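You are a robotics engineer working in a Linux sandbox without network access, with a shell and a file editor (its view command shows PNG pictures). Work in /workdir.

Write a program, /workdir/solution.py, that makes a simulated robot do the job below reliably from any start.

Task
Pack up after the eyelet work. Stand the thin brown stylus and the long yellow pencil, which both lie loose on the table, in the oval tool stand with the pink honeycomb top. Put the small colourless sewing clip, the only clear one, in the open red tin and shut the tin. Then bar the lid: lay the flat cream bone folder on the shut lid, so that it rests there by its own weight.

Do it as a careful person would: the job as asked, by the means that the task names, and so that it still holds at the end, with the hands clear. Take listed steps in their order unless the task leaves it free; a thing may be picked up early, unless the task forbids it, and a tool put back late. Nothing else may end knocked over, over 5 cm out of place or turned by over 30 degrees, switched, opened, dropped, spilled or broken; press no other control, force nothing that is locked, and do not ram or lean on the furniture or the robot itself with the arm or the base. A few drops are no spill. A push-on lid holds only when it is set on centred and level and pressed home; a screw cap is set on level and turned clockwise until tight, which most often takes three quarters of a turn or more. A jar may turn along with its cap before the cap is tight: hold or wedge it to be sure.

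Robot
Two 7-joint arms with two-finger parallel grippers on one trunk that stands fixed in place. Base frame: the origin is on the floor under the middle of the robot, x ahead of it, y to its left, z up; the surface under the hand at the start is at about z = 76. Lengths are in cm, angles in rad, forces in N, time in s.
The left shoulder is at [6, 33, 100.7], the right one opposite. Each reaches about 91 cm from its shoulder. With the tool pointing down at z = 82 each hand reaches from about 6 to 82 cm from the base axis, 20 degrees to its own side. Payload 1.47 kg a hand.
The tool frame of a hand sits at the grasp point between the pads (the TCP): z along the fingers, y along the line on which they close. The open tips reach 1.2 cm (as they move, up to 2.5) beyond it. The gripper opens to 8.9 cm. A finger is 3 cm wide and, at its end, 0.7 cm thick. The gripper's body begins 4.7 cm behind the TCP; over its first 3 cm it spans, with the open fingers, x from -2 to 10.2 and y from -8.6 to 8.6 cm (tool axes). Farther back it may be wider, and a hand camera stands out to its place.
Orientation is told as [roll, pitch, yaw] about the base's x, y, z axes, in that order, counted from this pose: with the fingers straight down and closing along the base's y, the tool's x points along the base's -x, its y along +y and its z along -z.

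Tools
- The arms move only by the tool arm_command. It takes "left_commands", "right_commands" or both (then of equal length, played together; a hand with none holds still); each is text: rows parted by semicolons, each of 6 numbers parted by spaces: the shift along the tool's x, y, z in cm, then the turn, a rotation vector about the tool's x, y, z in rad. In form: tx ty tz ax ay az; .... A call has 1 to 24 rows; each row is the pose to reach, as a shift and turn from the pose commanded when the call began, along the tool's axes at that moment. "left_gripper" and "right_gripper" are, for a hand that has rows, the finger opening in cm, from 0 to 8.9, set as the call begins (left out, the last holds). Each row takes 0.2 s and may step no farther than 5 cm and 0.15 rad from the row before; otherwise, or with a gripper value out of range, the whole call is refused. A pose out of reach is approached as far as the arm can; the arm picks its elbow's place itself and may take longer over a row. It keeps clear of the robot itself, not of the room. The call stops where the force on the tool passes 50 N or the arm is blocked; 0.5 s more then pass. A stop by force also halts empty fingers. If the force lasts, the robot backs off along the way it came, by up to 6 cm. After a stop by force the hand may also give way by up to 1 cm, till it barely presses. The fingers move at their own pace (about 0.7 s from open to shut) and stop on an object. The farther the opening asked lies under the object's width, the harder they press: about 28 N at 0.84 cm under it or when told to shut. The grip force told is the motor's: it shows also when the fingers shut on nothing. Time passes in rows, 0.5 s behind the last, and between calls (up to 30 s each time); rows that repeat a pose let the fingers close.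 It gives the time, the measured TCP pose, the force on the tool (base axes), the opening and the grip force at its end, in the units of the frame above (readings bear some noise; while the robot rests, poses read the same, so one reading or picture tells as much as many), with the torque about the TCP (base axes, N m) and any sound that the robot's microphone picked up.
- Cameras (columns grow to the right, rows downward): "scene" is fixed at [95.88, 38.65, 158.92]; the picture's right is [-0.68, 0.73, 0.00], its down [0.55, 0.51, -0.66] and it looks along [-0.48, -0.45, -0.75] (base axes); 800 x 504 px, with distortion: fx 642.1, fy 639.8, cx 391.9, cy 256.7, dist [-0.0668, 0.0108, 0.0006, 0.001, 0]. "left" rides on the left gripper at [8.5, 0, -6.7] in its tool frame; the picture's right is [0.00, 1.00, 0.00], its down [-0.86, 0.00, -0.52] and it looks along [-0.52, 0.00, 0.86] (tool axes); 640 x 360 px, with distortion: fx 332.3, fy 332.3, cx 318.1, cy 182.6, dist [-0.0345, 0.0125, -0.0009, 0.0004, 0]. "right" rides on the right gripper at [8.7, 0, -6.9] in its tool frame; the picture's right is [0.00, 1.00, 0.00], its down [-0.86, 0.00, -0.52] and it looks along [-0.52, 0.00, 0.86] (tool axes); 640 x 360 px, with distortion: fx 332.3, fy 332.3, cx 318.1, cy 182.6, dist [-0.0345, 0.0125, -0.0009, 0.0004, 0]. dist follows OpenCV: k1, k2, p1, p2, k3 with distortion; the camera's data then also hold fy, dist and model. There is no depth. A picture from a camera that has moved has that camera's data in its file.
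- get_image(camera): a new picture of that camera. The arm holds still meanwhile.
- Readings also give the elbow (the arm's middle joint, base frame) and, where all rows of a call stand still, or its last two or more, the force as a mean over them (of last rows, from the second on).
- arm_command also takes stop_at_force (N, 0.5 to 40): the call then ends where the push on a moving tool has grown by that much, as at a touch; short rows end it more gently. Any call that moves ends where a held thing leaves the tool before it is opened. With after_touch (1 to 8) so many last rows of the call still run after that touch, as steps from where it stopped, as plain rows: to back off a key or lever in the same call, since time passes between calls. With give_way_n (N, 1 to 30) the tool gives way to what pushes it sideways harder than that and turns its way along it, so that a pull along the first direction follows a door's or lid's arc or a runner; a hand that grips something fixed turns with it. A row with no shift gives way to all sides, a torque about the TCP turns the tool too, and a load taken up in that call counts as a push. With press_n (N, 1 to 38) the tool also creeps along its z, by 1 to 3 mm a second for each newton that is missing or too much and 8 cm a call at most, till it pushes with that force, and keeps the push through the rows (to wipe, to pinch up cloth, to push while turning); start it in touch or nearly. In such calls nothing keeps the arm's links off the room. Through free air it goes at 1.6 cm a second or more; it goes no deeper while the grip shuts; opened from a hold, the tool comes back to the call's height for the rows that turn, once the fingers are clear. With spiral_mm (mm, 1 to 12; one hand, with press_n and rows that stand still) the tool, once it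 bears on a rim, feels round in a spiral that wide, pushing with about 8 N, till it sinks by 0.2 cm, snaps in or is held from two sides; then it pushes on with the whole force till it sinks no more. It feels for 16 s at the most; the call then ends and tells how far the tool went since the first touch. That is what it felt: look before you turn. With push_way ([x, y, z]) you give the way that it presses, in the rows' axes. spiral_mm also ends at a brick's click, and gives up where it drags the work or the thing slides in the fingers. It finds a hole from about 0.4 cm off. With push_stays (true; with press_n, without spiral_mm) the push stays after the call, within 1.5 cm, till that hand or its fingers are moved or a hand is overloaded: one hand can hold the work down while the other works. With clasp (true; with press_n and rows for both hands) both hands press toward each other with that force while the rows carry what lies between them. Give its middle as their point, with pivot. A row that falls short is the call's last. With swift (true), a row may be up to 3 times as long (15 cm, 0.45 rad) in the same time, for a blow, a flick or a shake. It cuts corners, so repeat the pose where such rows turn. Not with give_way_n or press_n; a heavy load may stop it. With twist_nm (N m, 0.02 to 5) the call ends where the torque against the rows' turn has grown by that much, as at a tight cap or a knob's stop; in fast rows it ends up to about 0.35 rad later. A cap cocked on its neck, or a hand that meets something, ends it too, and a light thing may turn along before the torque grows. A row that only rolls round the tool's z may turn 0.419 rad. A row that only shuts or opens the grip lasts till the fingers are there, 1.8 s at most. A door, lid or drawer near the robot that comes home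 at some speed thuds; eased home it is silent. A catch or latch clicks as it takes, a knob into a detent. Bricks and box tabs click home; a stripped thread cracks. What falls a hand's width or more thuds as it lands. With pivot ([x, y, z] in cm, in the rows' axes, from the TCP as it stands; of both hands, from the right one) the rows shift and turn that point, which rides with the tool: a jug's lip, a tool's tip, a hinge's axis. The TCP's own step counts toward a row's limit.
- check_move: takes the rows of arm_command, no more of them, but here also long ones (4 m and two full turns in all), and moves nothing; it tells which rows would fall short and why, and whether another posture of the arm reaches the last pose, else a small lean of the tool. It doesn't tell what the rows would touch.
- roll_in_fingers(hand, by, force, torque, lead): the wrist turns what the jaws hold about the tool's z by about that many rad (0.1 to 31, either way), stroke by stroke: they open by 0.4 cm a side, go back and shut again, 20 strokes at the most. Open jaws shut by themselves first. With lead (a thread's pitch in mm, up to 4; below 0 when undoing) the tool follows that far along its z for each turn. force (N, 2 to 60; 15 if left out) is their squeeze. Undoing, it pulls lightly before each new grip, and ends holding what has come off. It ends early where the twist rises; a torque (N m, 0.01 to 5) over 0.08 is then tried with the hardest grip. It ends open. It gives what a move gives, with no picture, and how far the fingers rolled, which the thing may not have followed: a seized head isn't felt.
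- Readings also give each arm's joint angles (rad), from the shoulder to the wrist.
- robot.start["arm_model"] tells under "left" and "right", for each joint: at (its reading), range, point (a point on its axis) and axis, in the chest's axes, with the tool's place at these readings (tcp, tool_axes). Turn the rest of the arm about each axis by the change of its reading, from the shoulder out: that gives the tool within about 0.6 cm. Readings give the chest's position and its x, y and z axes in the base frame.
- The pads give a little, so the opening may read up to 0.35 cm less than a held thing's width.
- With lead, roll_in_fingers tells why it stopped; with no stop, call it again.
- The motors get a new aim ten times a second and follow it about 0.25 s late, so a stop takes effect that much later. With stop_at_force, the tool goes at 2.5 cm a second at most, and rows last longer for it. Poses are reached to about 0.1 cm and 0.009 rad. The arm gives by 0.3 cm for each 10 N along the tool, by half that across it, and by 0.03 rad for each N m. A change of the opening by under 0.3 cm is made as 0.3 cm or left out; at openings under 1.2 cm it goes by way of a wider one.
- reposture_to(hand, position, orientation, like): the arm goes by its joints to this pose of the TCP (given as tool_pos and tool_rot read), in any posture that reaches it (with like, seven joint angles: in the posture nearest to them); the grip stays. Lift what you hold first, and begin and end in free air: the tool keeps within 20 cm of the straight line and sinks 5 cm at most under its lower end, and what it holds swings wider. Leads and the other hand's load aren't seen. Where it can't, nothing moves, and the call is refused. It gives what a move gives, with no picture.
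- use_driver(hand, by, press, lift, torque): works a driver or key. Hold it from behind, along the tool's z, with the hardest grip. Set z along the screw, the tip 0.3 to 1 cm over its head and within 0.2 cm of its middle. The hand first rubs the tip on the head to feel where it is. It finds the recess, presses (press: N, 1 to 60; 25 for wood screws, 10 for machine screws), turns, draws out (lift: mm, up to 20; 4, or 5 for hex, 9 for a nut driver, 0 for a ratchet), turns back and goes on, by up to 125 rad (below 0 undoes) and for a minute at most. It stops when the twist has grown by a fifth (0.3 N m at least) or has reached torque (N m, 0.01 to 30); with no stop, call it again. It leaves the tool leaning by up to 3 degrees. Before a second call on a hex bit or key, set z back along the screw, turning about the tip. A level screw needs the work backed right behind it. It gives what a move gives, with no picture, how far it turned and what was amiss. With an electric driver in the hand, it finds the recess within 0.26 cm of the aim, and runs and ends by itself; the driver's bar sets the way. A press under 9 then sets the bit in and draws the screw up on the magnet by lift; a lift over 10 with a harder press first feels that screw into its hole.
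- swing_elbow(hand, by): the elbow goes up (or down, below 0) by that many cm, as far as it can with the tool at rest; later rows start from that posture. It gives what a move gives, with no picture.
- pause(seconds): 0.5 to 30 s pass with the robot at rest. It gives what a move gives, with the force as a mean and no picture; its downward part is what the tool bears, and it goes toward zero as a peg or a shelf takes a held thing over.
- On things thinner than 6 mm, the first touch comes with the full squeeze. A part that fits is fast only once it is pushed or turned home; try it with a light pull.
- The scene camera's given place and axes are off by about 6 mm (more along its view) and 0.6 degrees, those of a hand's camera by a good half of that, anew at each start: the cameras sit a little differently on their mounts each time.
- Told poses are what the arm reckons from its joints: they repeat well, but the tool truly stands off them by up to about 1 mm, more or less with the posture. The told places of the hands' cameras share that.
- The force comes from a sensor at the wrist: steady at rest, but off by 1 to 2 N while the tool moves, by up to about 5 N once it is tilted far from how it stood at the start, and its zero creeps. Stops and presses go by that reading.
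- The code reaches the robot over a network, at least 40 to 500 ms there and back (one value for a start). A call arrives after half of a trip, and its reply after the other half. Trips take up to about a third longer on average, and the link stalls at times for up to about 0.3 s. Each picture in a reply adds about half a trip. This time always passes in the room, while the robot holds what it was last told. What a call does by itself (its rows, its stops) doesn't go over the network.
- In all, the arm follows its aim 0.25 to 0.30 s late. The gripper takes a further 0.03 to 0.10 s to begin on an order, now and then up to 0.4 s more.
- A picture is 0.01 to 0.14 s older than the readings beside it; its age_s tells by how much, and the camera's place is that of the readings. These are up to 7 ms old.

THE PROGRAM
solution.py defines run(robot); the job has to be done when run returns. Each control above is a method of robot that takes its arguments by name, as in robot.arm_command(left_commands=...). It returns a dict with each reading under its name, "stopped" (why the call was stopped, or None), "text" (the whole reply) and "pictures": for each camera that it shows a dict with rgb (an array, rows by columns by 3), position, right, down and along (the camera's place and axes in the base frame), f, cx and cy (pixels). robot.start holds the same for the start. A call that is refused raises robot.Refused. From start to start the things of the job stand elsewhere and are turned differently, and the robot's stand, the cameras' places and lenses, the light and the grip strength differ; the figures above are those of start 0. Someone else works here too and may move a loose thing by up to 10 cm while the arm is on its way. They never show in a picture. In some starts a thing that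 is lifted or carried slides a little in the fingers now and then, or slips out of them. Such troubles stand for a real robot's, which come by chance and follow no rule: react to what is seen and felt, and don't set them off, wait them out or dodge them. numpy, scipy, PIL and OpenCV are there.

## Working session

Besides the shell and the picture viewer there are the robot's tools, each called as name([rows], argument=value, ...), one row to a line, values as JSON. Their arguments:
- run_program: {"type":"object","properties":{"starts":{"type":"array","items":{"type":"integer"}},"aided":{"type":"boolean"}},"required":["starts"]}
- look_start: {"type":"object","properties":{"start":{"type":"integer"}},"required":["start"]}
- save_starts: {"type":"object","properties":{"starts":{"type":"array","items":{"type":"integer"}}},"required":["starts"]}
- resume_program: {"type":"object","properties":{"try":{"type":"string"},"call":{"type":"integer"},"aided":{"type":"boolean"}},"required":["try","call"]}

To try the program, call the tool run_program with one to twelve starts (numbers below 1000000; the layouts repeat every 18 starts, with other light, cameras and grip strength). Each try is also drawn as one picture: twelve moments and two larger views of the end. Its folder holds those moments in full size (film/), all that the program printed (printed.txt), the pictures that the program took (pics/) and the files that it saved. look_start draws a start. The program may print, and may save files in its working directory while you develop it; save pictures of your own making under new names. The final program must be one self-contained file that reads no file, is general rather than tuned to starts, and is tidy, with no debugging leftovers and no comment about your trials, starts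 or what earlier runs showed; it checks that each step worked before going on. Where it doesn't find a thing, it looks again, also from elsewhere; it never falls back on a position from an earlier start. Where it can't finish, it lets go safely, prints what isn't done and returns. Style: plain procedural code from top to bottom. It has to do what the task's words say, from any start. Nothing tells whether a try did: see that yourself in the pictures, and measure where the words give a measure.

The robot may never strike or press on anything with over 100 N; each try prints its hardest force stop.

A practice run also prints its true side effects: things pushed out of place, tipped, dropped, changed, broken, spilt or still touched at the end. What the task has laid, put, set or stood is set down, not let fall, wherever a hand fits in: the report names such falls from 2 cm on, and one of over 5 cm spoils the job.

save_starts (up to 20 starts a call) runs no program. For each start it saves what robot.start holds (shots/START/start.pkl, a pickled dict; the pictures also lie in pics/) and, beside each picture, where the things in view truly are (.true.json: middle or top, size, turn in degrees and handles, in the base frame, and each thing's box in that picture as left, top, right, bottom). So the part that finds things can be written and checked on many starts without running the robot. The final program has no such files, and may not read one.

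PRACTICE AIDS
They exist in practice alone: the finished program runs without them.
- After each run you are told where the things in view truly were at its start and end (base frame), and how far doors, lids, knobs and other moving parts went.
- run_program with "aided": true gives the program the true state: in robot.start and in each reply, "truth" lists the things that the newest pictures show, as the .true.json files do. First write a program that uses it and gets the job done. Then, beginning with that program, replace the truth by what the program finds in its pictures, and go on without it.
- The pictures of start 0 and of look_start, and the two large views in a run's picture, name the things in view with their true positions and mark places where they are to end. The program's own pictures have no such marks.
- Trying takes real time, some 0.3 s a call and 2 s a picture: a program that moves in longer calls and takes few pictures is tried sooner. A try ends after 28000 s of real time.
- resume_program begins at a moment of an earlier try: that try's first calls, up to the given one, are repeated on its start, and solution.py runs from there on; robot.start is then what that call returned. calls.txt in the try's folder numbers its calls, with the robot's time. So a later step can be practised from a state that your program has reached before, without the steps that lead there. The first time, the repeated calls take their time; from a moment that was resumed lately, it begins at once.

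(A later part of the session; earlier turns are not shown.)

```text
     fit_lattice (array([54.98, -7.83,  1.57]), -0.42, 0.85)
     fit_lattice (array([54.97, -7.68,  4.71]), -0.15, 0.48)
     recognise ('stand', array([54.98, -7.83,  1.57]), ([55.0, -7.9, 77.7], -90.0, 0))
     standing_rod ('pencil', (array([ 54.58, -11.03,  79.4 ]), array([55.3 , -9.83, 91.4 ]), np.float32(0.9669754)), ([55.0, -10.6, 83.9], 163.0, 5))
   473.1 park/travel/move l 12 [34.84 37.87 99.99 -0.    0.   -0.  ] w 8.88 F [0.0, -0.3, 0.1] J [ 0.37 -0.72 -0.42  2.5  -0.28  1.32  0.12]   
Not done: put the clip in the tin
Not done: shut the tin
Not done: lay the folder on the lid

start 12: the program ran to its end; ended at 420 s after 189 calls; force stops 0; side effects: none; picture: runs/010_start12/film.png
truly, at the start (base frame, cm): pencil middle [47.5, -31.8, 76.4], turned -90.0 degrees; tool stand middle [65.0, -18.0, 77.7], turned -90.0 degrees; embossing stylus middle [46.0, -10.9, 76.3], turned -90.0 degrees; sewing clip middle [61.0, 12.0, 76.3], turned -90.0 degrees; eyelet tin middle [60.0, 0.0, 76.5], turned -90.0 degrees; tin lid middle [60.0, 5.4, 80.4], turned to 115.0 degrees (shut 0.0, open 115.0); bone folder middle [83.6, -26.1, 76.5], turned -174.0 degrees; clip jaw middle [61.0, 11.8, 76.6], turned to -0.0 degrees (shut 0.0, open 32.0); eyelet middle [60.0, 2.2, 76.3], turned -53.0 degrees; eyelet middle [58.8, 0.0, 76.3], turned -53.0 degrees; eyelet middle [60.9, 1.1, 76.3], turned -53.0 degrees; eyelet middle [60.7, -1.1, 76.3], turned -53.0 degrees; eyelet middle [60.3, -2.2, 76.3], turned -53.0 degrees; plain gift tag middle [73.3, 26.5, 76.0], turned 121.0 degrees; tag end middle [75.6, 27.9, 76.0], turned to 0.0 degrees (shut 0.0, open 80.0)
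truly, at the end (base frame, cm): pencil middle [64.8, -20.8, 83.9], turned 159.0 degrees; tool stand middle [65.0, -18.0, 77.7], turned -90.0 degrees; embossing stylus middle [65.3, -15.6, 82.9], turned -179.0 degrees; sewing clip middle [61.0, 12.0, 76.3], turned -90.0 degrees; eyelet tin middle [60.1, 0.0, 76.5], turned -90.0 degrees; tin lid middle [60.1, 0.0, 77.1], turned to -0.0 degrees (shut 0.0, open 115.0); bone folder middle [60.1, -0.1, 77.5], turned -135.0 degrees; clip jaw middle [61.0, 11.8, 76.6], turned to -0.0 degrees (shut 0.0, open 32.0)
truly, parts that move: tin lid turns from 0 (shut) to 115 (open) degrees: 115 at the start, -0 to 115 on the way, -0 at the end; clip jaw turns from 0 (shut) to 32 (open) degrees: -0 at the start, -0 to 2 on the way, -0 at the end; tag end turns from 0 (shut) to 80 (open) degrees: 0 at the start, 0 to 0 on the way, 0 at the end; tag end turns from 0 (shut) to 80 (open) degrees: 0 at the start, 0 to 0 on the way, 0 at the end; tag end turns from 0 (shut) to 80 (open) degrees: 0 at the start, 0 to 0 on the way, 0 at the end; clip jaw turns from 0 (shut) to 32 (open) degrees: -0 at the start, -0 to -0 on the way, -0 at the end; clip jaw turns from 0 (shut) to 32 (open) degrees: 2 at the start, 2 to 2 on the way, 2 at the end; booklet cover turns from 0 (shut) to 178 (open) degrees: -0 at the start, -0 to -0 on the way, -0 at the end
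[ 0.35  0.2   0.18  2.21 -0.14  0.18  0.11]   
  PIC p29_folder_on_lid-look offset [ 0.55 -0.23 -0.38] real 784
     match ('shut tin', array([59.97, -0.22,  1.58]), 0.7)
     recognise ('shut tin', array([59.97, -0.22,  1.58]), ([60.1, 0.0, 76.5], -90.0, 0))
     match ('folder', array([59.9 , -0.33,  3.93]), 0.91)
     recognise ('folder', array([59.9 , -0.33,  3.93]), ([60.1, -0.1, 77.5], -135.0, 180))
Done: lay the folder on the lid
   400.9 rod_stands/look/travel/move r 3 [56.6  -2.31 98.31  0.55  0.48  0.29] w 8.88 F [0.3, 0.4, -0.9] J [ 0.32  0.08  0.23  2.14 -0.05  0.36  0.04]   
   403.7 rod_stands/look/travel/move r 10 [ 63.62 -31.06 103.65   0.03   0.53   0.02] w 8.88 F [0.9, 0.7, -0.6] J [ 0.06 -0.02 -0.02  2.07  0.    0.56  0.  ]   
  PIC p30_rod_stands-look offset [ 0.55 -0.23 -0.38] real 793
   406.2 rod_stands/look/travel/move r 6 [ 53.35 -14.24 103.97   0.38   0.34   0.13] w 8.88 F [0.3, 0.3, -0.5] J [ 0.23 -0.16  0.14  2.13  0.03  0.81 -0.03]   
  PIC p31_rod_stands-look offset [ 0.55 -0.23 -0.38] real 796
     match ('stand', array([ 64.78, -18.1 ,   1.56]), 1.14)
     fit_lattice (array([ 64.78, -18.07,   1.56]), -0.43, 0.78)
     fit_lattice (array([ 64.76, -17.92,   4.7 ]), -0.05, 0.44)
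     recognise ('stand', array([ 64.78, -18.07,   1.56]), ([65.0, -18.0, 77.7], -90.0, 0))
     standing_rod ('stylus', (array([ 64.39, -15.67,  79.4 ]), array([ 65.99, -15.67,  89.4 ]), np.float32(0.77031237)), ([65.3, -15.6, 82.9], -179.0, 6))
   411.6 rod_stands/look/travel/move r 6 [ 63.57 -30.95 103.65   0.04   0.53   0.02] w 8.88 F [1.1, 0.5, -0.4] J [ 0.05 -0.02 -0.02  2.08  0.    0.56  0.  ]   
  PIC p32_rod_stands-look offset [ 0.55 -0.23 -0.38] real 805
   414.8 rod_stands/look/travel/move r 6 [ 53.55 -14.38 103.9    0.37   0.34   0.13] w 8.88 F [0.3, 0.3, -0.1] J [ 0.22 -0.16  0.14  2.13  0.03  0.8  -0.02]   
  PIC p33_rod_stands-look offset [ 0.55 -0.23 -0.38] real 810
     match ('stand', array([ 64.75, -18.13,   1.56]), 1.14)
     fit_lattice (array([ 64.74, -18.1 ,   1.56]), -0.42, 0.77)
     fit_lattice (array([ 64.73, -17.96,   4.7 ]), -0.01, 0.43)
     recognise ('stand', array([ 64.74, -18.1 ,   1.56]), ([65.0, -18.0, 77.7], -90.0, 0))
     standing_rod ('pencil', (array([ 64.33, -20.9 ,  79.4 ]), array([ 64.81, -20.66,  91.4 ]), np.float32(0.9477171)), ([64.8, -20.8, 83.9], 159.0, 4))
   420.0 park/travel/move r 10 [ 34.95 -38.04  99.97   0.    -0.    -0.  ] w 8.88 F [0.3, -0.2, 0.3] J [-0.03 -0.64 -0.12  2.51 -0.07  1.28 -0.1 ]

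start 13: the program ran to its end; ended at 317 s after 160 calls; force stops 0; side effects: card pear was pushed out of place; picture: runs/010_start13/film.png
truly, at the start (base frame, cm): pencil middle [47.5, -31.8, 76.4], turned -90.0 degrees; tool stand middle [65.0, -18.0, 77.7], turned -90.0 degrees; embossing stylus middle [46.0, -10.9, 76.3], turned -90.0 degrees; sewing clip middle [61.0, 12.0, 76.3], turned -90.0 degrees; eyelet tin middle [60.0, 0.0, 76.5], turned -90.0 degrees; tin lid middle [60.0, 5.4, 80.4], turned to 115.0 degrees (shut 0.0, open 115.0); bone folder middle [83.6, -26.1, 76.5], turned -174.0 degrees; clip jaw middle [61.0, 11.8, 76.6], turned to -0.0 degrees (shut 0.0, open 32.0); eyelet middle [60.0, 2.2, 76.3], turned -53.0 degrees; eyelet middle [58.8, 0.0, 76.3], turned -53.0 degrees; eyelet middle [60.9, 1.1, 76.3], turned -53.0 degrees; eyelet middle [60.7, -1.1, 76.3], turned -53.0 degrees; eyelet middle [60.3, -2.2, 76.3], turned -53.0 degrees; plain gift tag middle [73.3, 26.5, 76.0], turned 121.0 degrees
truly, at the end (base frame, cm): pencil middle [65.0, -20.6, 83.9], turned 157.0 degrees; tool stand middle [65.0, -17.9, 77.7], turned -90.0 degrees; embossing stylus middle [65.2, -15.2, 82.9], turned -179.0 degrees; sewing clip middle [61.0, 12.0, 76.3], turned -90.0 degrees; eyelet tin middle [60.1, -0.1, 76.5], turned -90.0 degrees; tin lid middle [60.1, -0.1, 77.1], turned to -0.0 degrees (shut 0.0, open 115.0); bone folder middle [60.3, -0.1, 77.5], turned 180.0 degrees; clip jaw middle [61.0, 11.8, 76.6], turned to -0.0 degrees (shut 0.0, open 32.0)
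truly, parts that move: tin lid turns from 0 (shut) to 115 (open) degrees: 115 at the start, -0 to 115 on the way, -0 at the end; clip jaw turns from 0 (shut) to 32 (open) degrees: -0 at the start, -0 to 2 on the way, -0 at the end; tag end turns from 0 (shut) to 80 (open) degrees: 0 at the start, 0 to 0 on the way, 0 at the end; tag end turns from 0 (shut) to 80 (open) degrees: 0 at the start, 0 to 0 on the way, 0 at the end; tag end turns from 0 (shut) to 80 (open) degrees: 0 at the start, 0 to 0 on the way, -0 at the end; clip jaw turns from 0 (shut) to 32 (open) degrees: -0 at the start, -0 to -0 on the way, -0 at the end; clip jaw turns from 0 (shut) to 32 (open) degrees: 2 at the start, 2 to 2 on the way, 2 at the end; booklet cover turns from 0 (shut) to 178 (open) degrees: -0 at the start, -0 to -0 on the way, -0 at the end
J [ 0.59  0.19 -0.05  2.21  0.06  0.18 -0.05]   
  PIC p24_folder_on_lid-look offset [-0.01  0.16 -0.48] real 771
     match ('shut tin', array([60.  , -0.19,  1.58]), 0.77)
     recognise ('shut tin', array([60.  , -0.19,  1.58]), ([60.1, -0.1, 76.5], -90.0, 0))
     match ('folder', array([60.16, -0.22,  3.14]), 0.95)
     recognise ('folder', array([60.16, -0.22,  3.14]), ([60.3, -0.1, 77.5], 180.0, 0))
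Done: lay the folder on the lid
   300.0 rod_stands/look/travel/move r 3 [56.56 -2.29 98.39  0.55  0.48  0.3 ] w 8.88 F [0.2, -0.7, -0.3] J [ 0.6   0.08 -0.06  2.14  0.02  0.37 -0.02]   
   302.6 rod_stands/look/travel/move r 10 [ 59.82 -30.33 103.98   0.05   0.45   0.02] w 8.88 F [0.2, 0.3, -0.1] J [ 0.33 -0.12 -0.27  2.12 -0.05  0.68  0.04]   
  PIC p25_rod_stands-look offset [-0.01  0.16 -0.48] real 779
   305.1 rod_stands/look/travel/move r 8 [ 54.38  -9.41 103.89   0.45   0.4    0.19] w 8.88 F [0.5, -0.6, 0.0] J [ 0.51 -0.11 -0.05  2.11 -0.01  0.7   0.01]   
  PIC p26_rod_stands-look offset [-0.01  0.16 -0.48] real 786
     match ('stand', array([ 64.85, -17.88,   1.57]), 1.12)
     fit_lattice (array([ 64.88, -17.86,   1.57]), -0.3, 0.78)
     fit_lattice (array([ 64.87, -17.72,   4.71]), 0.05, 0.42)
     recognise ('stand', array([ 64.88, -17.86,   1.57]), ([65.0, -17.9, 77.7], -90.0, 0))
     standing_rod ('stylus', (array([ 64.88, -15.46,  79.4 ]), array([ 65.68, -14.66,  89.4 ]), np.float32(0.75372946)), ([65.2, -15.2, 82.9], -179.0, 6))
   309.5 rod_stands/look/travel/move r 8 [ 59.76 -30.3  104.05   0.05   0.45   0.03] w 8.88 F [0.1, 0.2, -0.3] J [ 0.29 -0.12 -0.23  2.12 -0.04  0.68  0.03]   
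  PIC p27_rod_stands-look offset [-0.01  0.16 -0.48] real 795
   311.9 rod_stands/look/travel/move r 8 [ 54.31  -9.41 103.77   0.46   0.4    0.19] w 8.88 F [-0.1, -0.4, 0.4] J [ 0.55 -0.11 -0.1   2.12 -0.02  0.69  0.01]   
  PIC p28_rod_stands-look offset [-0.01  0.16 -0.48] real 801
     match ('stand', array([ 64.85, -17.86,   1.57]), 1.09)
     fit_lattice (array([ 64.86, -17.83,   1.57]), -0.27, 0.78)
     fit_lattice (array([ 64.86, -17.69,   4.71]), 0.11, 0.42)
     recognise ('stand', array([ 64.86, -17.83,   1.57]), ([65.0, -17.9, 77.7], -90.0, 0))
     standing_rod ('pencil', (array([ 64.47, -20.63,  79.4 ]), array([ 65.43, -20.15,  91.4 ]), np.float32(0.9813941)), ([65.0, -20.6, 83.9], 157.0, 4))
   316.9 park/travel/move r 10 [ 34.93 -38.01 100.03  -0.     0.    -0.  ] w 8.88 F [0.2, -0.1, 0.1] J [ 0.22 -0.68 -0.31  2.51 -0.21  1.29  0.04]

start 14: the program ran to its end; ended at 452 s after 222 calls; force stops 0; side effects: none; picture: runs/010_start14/film.png
truly, at the start (base frame, cm): pencil middle [32.5, -31.8, 76.4], turned -90.0 degrees; tool stand middle [50.0, -18.0, 77.7], turned -90.0 degrees; embossing stylus middle [31.0, -10.9, 76.3], turned -90.0 degrees; sewing clip middle [46.0, 12.0, 76.3], turned -90.0 degrees; eyelet tin middle [45.0, 0.0, 76.5], turned -90.0 degrees; tin lid middle [45.0, 5.4, 80.4], turned to 115.0 degrees (shut 0.0, open 115.0); bone folder middle [68.6, -26.1, 76.5], turned -174.0 degrees; pear card middle [67.5, -31.8, 77.6], turned 23.0 degrees; clip jaw middle [46.0, 11.8, 76.6], turned to -0.0 degrees (shut 0.0, open 32.0); offcut card middle [67.9, -37.1, 76.0], turned 19.0 degrees; eyelet middle [45.0, 2.2, 76.3], turned -53.0 degrees; eyelet middle [43.8, 0.0, 76.3], turned -53.0 degrees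; eyelet middle [45.9, 1.1, 76.3], turned -53.0 degrees; eyelet middle [45.7, -1.1, 76.3], turned -53.0 degrees; eyelet middle [45.3, -2.2, 76.3], turned -53.0 degrees; ruler middle [71.6, -42.1, 76.2], turned -33.0 degrees
truly, at the end (base frame, cm): pencil middle [50.0, -20.8, 83.9], turned 139.0 degrees; tool stand middle [50.0, -18.0, 77.7], turned -90.0 degrees; embossing stylus middle [49.3, -15.4, 82.9], turned 167.0 degrees; eyelet tin middle [45.0, -0.4, 76.5], turned -90.0 degrees; tin lid middle [45.0, -0.4, 77.2], turned to 1.0 degrees (shut 0.0, open 115.0); bone folder middle [45.9, -0.3, 77.6], turned -180.0 degrees; plain gift tag middle [58.3, 26.5, 76.0], turned 121.0 degrees; plain gift tag middle [61.0, 36.2, 76.0], turned 38.0 degrees; tag end middle [60.6, 27.9, 76.0], turned to 0.0 degrees (shut 0.0, open 80.0); tag end middle [62.6, 34.1, 76.0], turned to 0.0 degrees (shut 0.0, open 80.0); album page middle [62.5, 46.5, 76.0], turned -73.0 degrees; pear card middle [67.4, -31.5, 77.5], turned 22.0 degrees; offcut card middle [67.9, -37.1, 76.0], turned 19.0 degrees; rubber stamp middle [60.0, -66.0, 79.2], turned -80.0 degrees; ruler middle [71.6, -42.1, 76.2], turned -33.0 degrees; garden photo middle [70.5, 28.5, 76.0], turned -109.0 degrees
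truly, parts that move: tin lid turns from 0 (shut) to 115 (open) degrees: 115 at the start, 0.2 to 115 on the way, 1 at the end; clip jaw turns from 0 (shut) to 32 (open) degrees: -0 at the start, -0 to 2 on the way, -0 at the end; tag end turns from 0 (shut) to 80 (open) degrees: 0 at the start, 0 to 0 on the way, 0 at the end; tag end turns from 0 (shut) to 80 (open) degrees: 0 at the start, 0 to 0 on the way, 0 at the end; clip jaw turns from 0 (shut) to 32 (open) degrees: 2 at the start, 2 to 2 on the way, 2 at the end; booklet cover turns from 0 (shut) to 178 (open) degrees: -0 at the start, -0 to -0 on the way, -0 at the end; clip jaw turns from 0 (shut) to 32 (open) degrees: 2.1 at the start, 2.1 to 2.1 on the way, 2.1 at the end; tag end turns from 0 (shut) to 80 (open) degrees: -0 at the start, -0 to -0 on the way, -0 at the end
F [1.3, 0.5, 0.6] J [ 0.87  0.1  -0.35  2.15 -0.2   0.26 -0.58]   
   428.1 stand_rod/find/guesses/look/travel/park/travel/move r 18 [ 34.96 -38.01 100.02  -0.     0.    -0.  ] w 8.84 F [0.1, 0.9, -0.5] J [ 0.39 -0.72 -0.44  2.5  -0.29  1.32  0.12]   
   431.4 stand_rod/find/guesses/look/travel/move l 12 [62.1  31.11 99.55  0.72  0.55 -0.09] w 8.87 F [-0.3, -0.2, -0.5] J [ 0.28 -0.03 -0.26  2.22  0.17  0.41  0.6 ]   
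  PIC p41_stand_rod-find-guesses-look offset [-0.12  0.18 -0.08] real 866
     match ('stylus', array([86.48,  6.91,  2.47]), 0.16)
Trouble: the stylus wasn't found
   437.9 rod_stands/look/travel/move l 20 [ 35.37 -16.79 103.7   -1.04   0.28  -0.47] w 8.87 F [-0.3, -0.2, -0.4] J [ 0.86 -0.02  0.17  2.08 -0.    0.54  0.  ]   
  PIC p42_rod_stands-look offset [-0.12  0.18 -0.08] real 876
   440.1 rod_stands/look/travel/move l 6 [ 51.01  -3.23 103.73  -0.68   0.41  -0.34] w 8.87 F [-0.5, -0.5, -0.4] J [ 0.67 -0.02  0.01  2.07  0.01  0.56 -0.01]   
  PIC p43_rod_stands-look offset [-0.12  0.18 -0.08] real 879
     match ('stand', array([ 49.82, -17.73,   1.57]), 1.19)
     fit_lattice (array([ 49.87, -17.74,   1.57]), -0.53, 0.84)
     fit_lattice (array([ 49.86, -17.59,   4.71]), -0.32, 0.48)
     recognise ('stand', array([ 49.87, -17.74,   1.57]), ([50.0, -18.0, 77.7], -90.0, 0))
     standing_rod ('stylus', (array([ 49.08, -15.73,  79.4 ]), array([ 48.88, -14.73,  89.4 ]), np.float32(0.7084232)), ([49.3, -15.4, 82.9], 167.0, 5))
   444.2 rod_stands/look/travel/move l 6 [ 35.26 -16.63 103.68  -1.04   0.27  -0.46] w 8.87 F [-0.3, -0.5, -0.2] J [ 0.83 -0.02  0.21  2.08  0.01  0.55 -0.01]   
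  PIC p44_rod_stands-look offset [-0.12  0.18 -0.08] real 886
   446.4 rod_stands/look/travel/move l 6 [ 50.85  -3.05 103.76  -0.68   0.42  -0.34] w 8.87 F [-0.5, -0.5, -0.4] J [ 0.64 -0.03  0.04  2.08  0.01  0.55 -0.01]   
  PIC p45_rod_stands-look offset [-0.12  0.18 -0.08] real 889
     match ('stand', array([ 49.78, -17.77,   1.57]), 1.21)
     fit_lattice (array([ 49.85, -17.76,   1.56]), -0.54, 0.84)
     fit_lattice (array([ 49.84, -17.62,   4.71]), -0.34, 0.49)
     recognise ('stand', array([ 49.85, -17.76,   1.56]), ([50.0, -18.0, 77.7], -90.0, 0))
     standing_rod ('pencil', (array([ 49.83, -20.56,  79.4 ]), array([ 50.07, -20.32,  91.4 ]), np.float32(0.95234644)), ([50.0, -20.8, 83.9], 139.0, 4))
   452.1 park/travel/move l 14 [ 34.8   38.03 100.11   0.01   0.    -0.  ] w 8.87 F [-0.8, -0.7, -0.1] J [ 0.24 -0.69 -0.33  2.5  -0.21  1.3   0.04]
```

```bash
cd /workdir; ls; ls runs | tail -30; wc -l src/*; cat dev/build.sh; cat dev/hooks.py; cat dev/lib.py
```

```text
dev
final.py
pics
runs
shots
solution.py
src
start0
002_start0
003_start3
004_start3
005_start0
006_start0
006_start3
006_start5
007_start0
008_start0
009_start0
010_start1
010_start10
010_start11
010_start12
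010_start13
010_start14
010_start2
010_start4
010_start6
010_start7
010_start8
010_start9
   51 src/a_head.py
  405 src/b_vision.py
  319 src/c_motion.py
  347 src/d_steps.py
 1122 total
#!/bin/sh
cd /workdir
cat src/a_head.py src/b_vision.py src/c_motion.py src/d_steps.py > final.py
if [ "$1" = final ]; then cp final.py solution.py; else cat final.py dev/hooks.py > solution.py; fi
python -c "import ast;ast.parse(open('solution.py').read())" && wc -l final.py


# ======== development hooks
import pickle as _pk, time as _tm, sys as _sys
np.set_printoptions(precision=2, suppress=True, linewidth=200)
_N = {'pic': 0, 't0': _tm.time()}
_TN = {'stylus': 'embossing stylus', 'pencil': 'pencil', 'clip': 'sewing clip', 'folder': 'bone folder', 'stand': 'tool stand', 'open tin': 'eyelet tin', 'shut tin': 'eyelet tin'}
_T = {}
def _truth(r):
    ts = [t for t in (r.get('truth') or [])]
    for t in ts:
        if t['name'] == 'sewing clip':
            old = _T.get('sewing clip')
            same = [u for u in ts if u['name'] == 'sewing clip']
            if old is None:
                if t['centre'][0] > 63.5: continue
            elif t is not min(same, key=lambda u: np.linalg.norm(np.subtract(u['centre'], old['centre']))) or (t['centre'][0] > 63.5 and np.linalg.norm(np.subtract(t['centre'], old['centre'])) > 14): continue
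        old = _T.get(t['name'])
        if old and t['name'] in _TN.values() and np.linalg.norm(np.subtract(t['centre'], old['centre'])) > 0.6 and not (job.load and _TN[job.load.name] == t['name']):
            print('  MOVED', t['name'], old['centre'], old.get('yaw'), '->', t['centre'], t.get('yaw'), t.get('tilt'))
        _T[t['name']] = t
def _tt(name):
    t = _T.get(_TN.get(name, name))
    return t and (t['centre'], t.get('yaw'), t.get('tilt'))
def _who():
    f = _sys._getframe(2); o = []
    while f and f.f_code.co_name not in ('run', 'tried'):
        if not f.f_code.co_name.startswith(('<', '_', 'w')): o.append(f.f_code.co_name)
        f = f.f_back
    return '/'.join(o[::-1])
_command = command
def command(hand, rows, opening=None, guard=None):
    try:
        return _command(hand, rows, opening, guard)
    finally:
        r = job.now; _truth(r)
        extra = [l for l in r.get('text', '').split('\n') if l.startswith('heard') or 'out of reach' in l or 'short' in l]
        print('  %6.1f' % r['t'], _who(), hand[0], len(rows), pose_of(hand), 'w', r[hand + '_width'], 'F', r[hand + '_wrist_force'], 'J', np.array(r[hand + '_joint angles']), (r.get('stopped') or '')[:14], extra or '', _tt(job.load.name) if job.load and _T else '')
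def picture(hand):
    r = job.robot.get_image(camera=hand); _truth(r)
    raw = r['pictures'][hand]; pic = take_in(hand, raw)
    _N['pic'] += 1; pose = pose_of(hand); name = 'p%02d_%s' % (_N['pic'], _who().replace('/', '-'))
    _pk.dump(dict(raw=dict(raw, rgb=cv2.imencode('.png', raw['rgb'])[1]), hand=hand, pose=pose, opening=job.now[hand + '_width'], offset=job.offset[hand], colour=job.table_colour[hand], truth=r.get('truth'), places=dict(job.places), standing=dict(job.standing), bare=job.bare.copy(), load=job.load and dict(vars(job.load))), open(name + '.pkl', 'wb'))
    print('  PIC', name, 'offset', job.offset[hand], 'real %.0f' % (_tm.time() - _N['t0']))
    return pic
def _log(fn, show):
    def w(*a, **k):
        r = fn(*a, **k); print('    ', fn.__name__, show(a, r)); return r
    return w
match = _log(match, lambda a, r: (a[1], r[0], round(float(r[1]), 2)))
recognise = _log(recognise, lambda a, r: (a[1], r, _tt(a[1])))
fit_lattice = _log(fit_lattice, lambda a, r: (r[0], round(float(r[1]), 2), round(float(r[2]), 2)))
fit_rim = _log(fit_rim, lambda a, r: (r[0], round(float(r[1]), 2)))
held_rod_end = _log(held_rod_end, lambda a, r: (r, _tt(a[1])))
rod_tip = _log(rod_tip, lambda a, r: (r, in_base(a[2], r)))
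standing_rod = _log(standing_rod, lambda a, r: (a[1], r, _tt(a[1])))
plan = _log(plan, lambda a, r: r)
laying_place = _log(laying_place, lambda a, r: r)
free_spot = _log(free_spot, lambda a, r: r)
clip_at_tin = _log(clip_at_tin, lambda a, r: (r, _tt('clip')))
lower = _log(lower, lambda a, r: round(float(r), 2))
import sys; sys.path.insert(0,'dev')
from geo import load, rect
import json,pickle,time,glob
exec(''.join(open('src/'+f).read() for f in('a_head.py','b_vision.py','c_motion.py','d_steps.py')))
np.set_printoptions(precision=2,suppress=True,linewidth=170)
R0=np.diag([-1.,1,-1])
def shot(p,h,last=None):
    l=last or p['last']; return p,np.array(l[h+'_tool_pos']),Rotation.from_euler('xyz',l[h+'_tool_rot']).as_matrix()@R0,l[h+'_width']
def old(n,h,run='005_start0'):
    st=pickle.load(open('shots/0/start.pkl','rb'))
    p,tcp,ax,w=shot(load(f'runs/{run}/{n}.pkl'),h); job.now=p['last']
    return prepare(p,np.median(log_colours(st['pictures'][h]['rgb']).reshape(-1,3),0),{'right':np.array([0.5,-0.118,-0.59]),'left':np.array([0.716,-0.088,-0.92])}[h],tcp,ax,w)
def new(f):
    d=pickle.load(open(f,'rb')); raw=dict(d['raw'],rgb=cv2.imdecode(d['raw']['rgb'],1))
    pic=prepare(raw,d['colour'],d['offset'],d['pose'][:3],hand_axes(d['pose']),d['opening']); pic['d']=d
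    pic['T']={t['name']:t for t in d['truth'] or []}
    return pic
```

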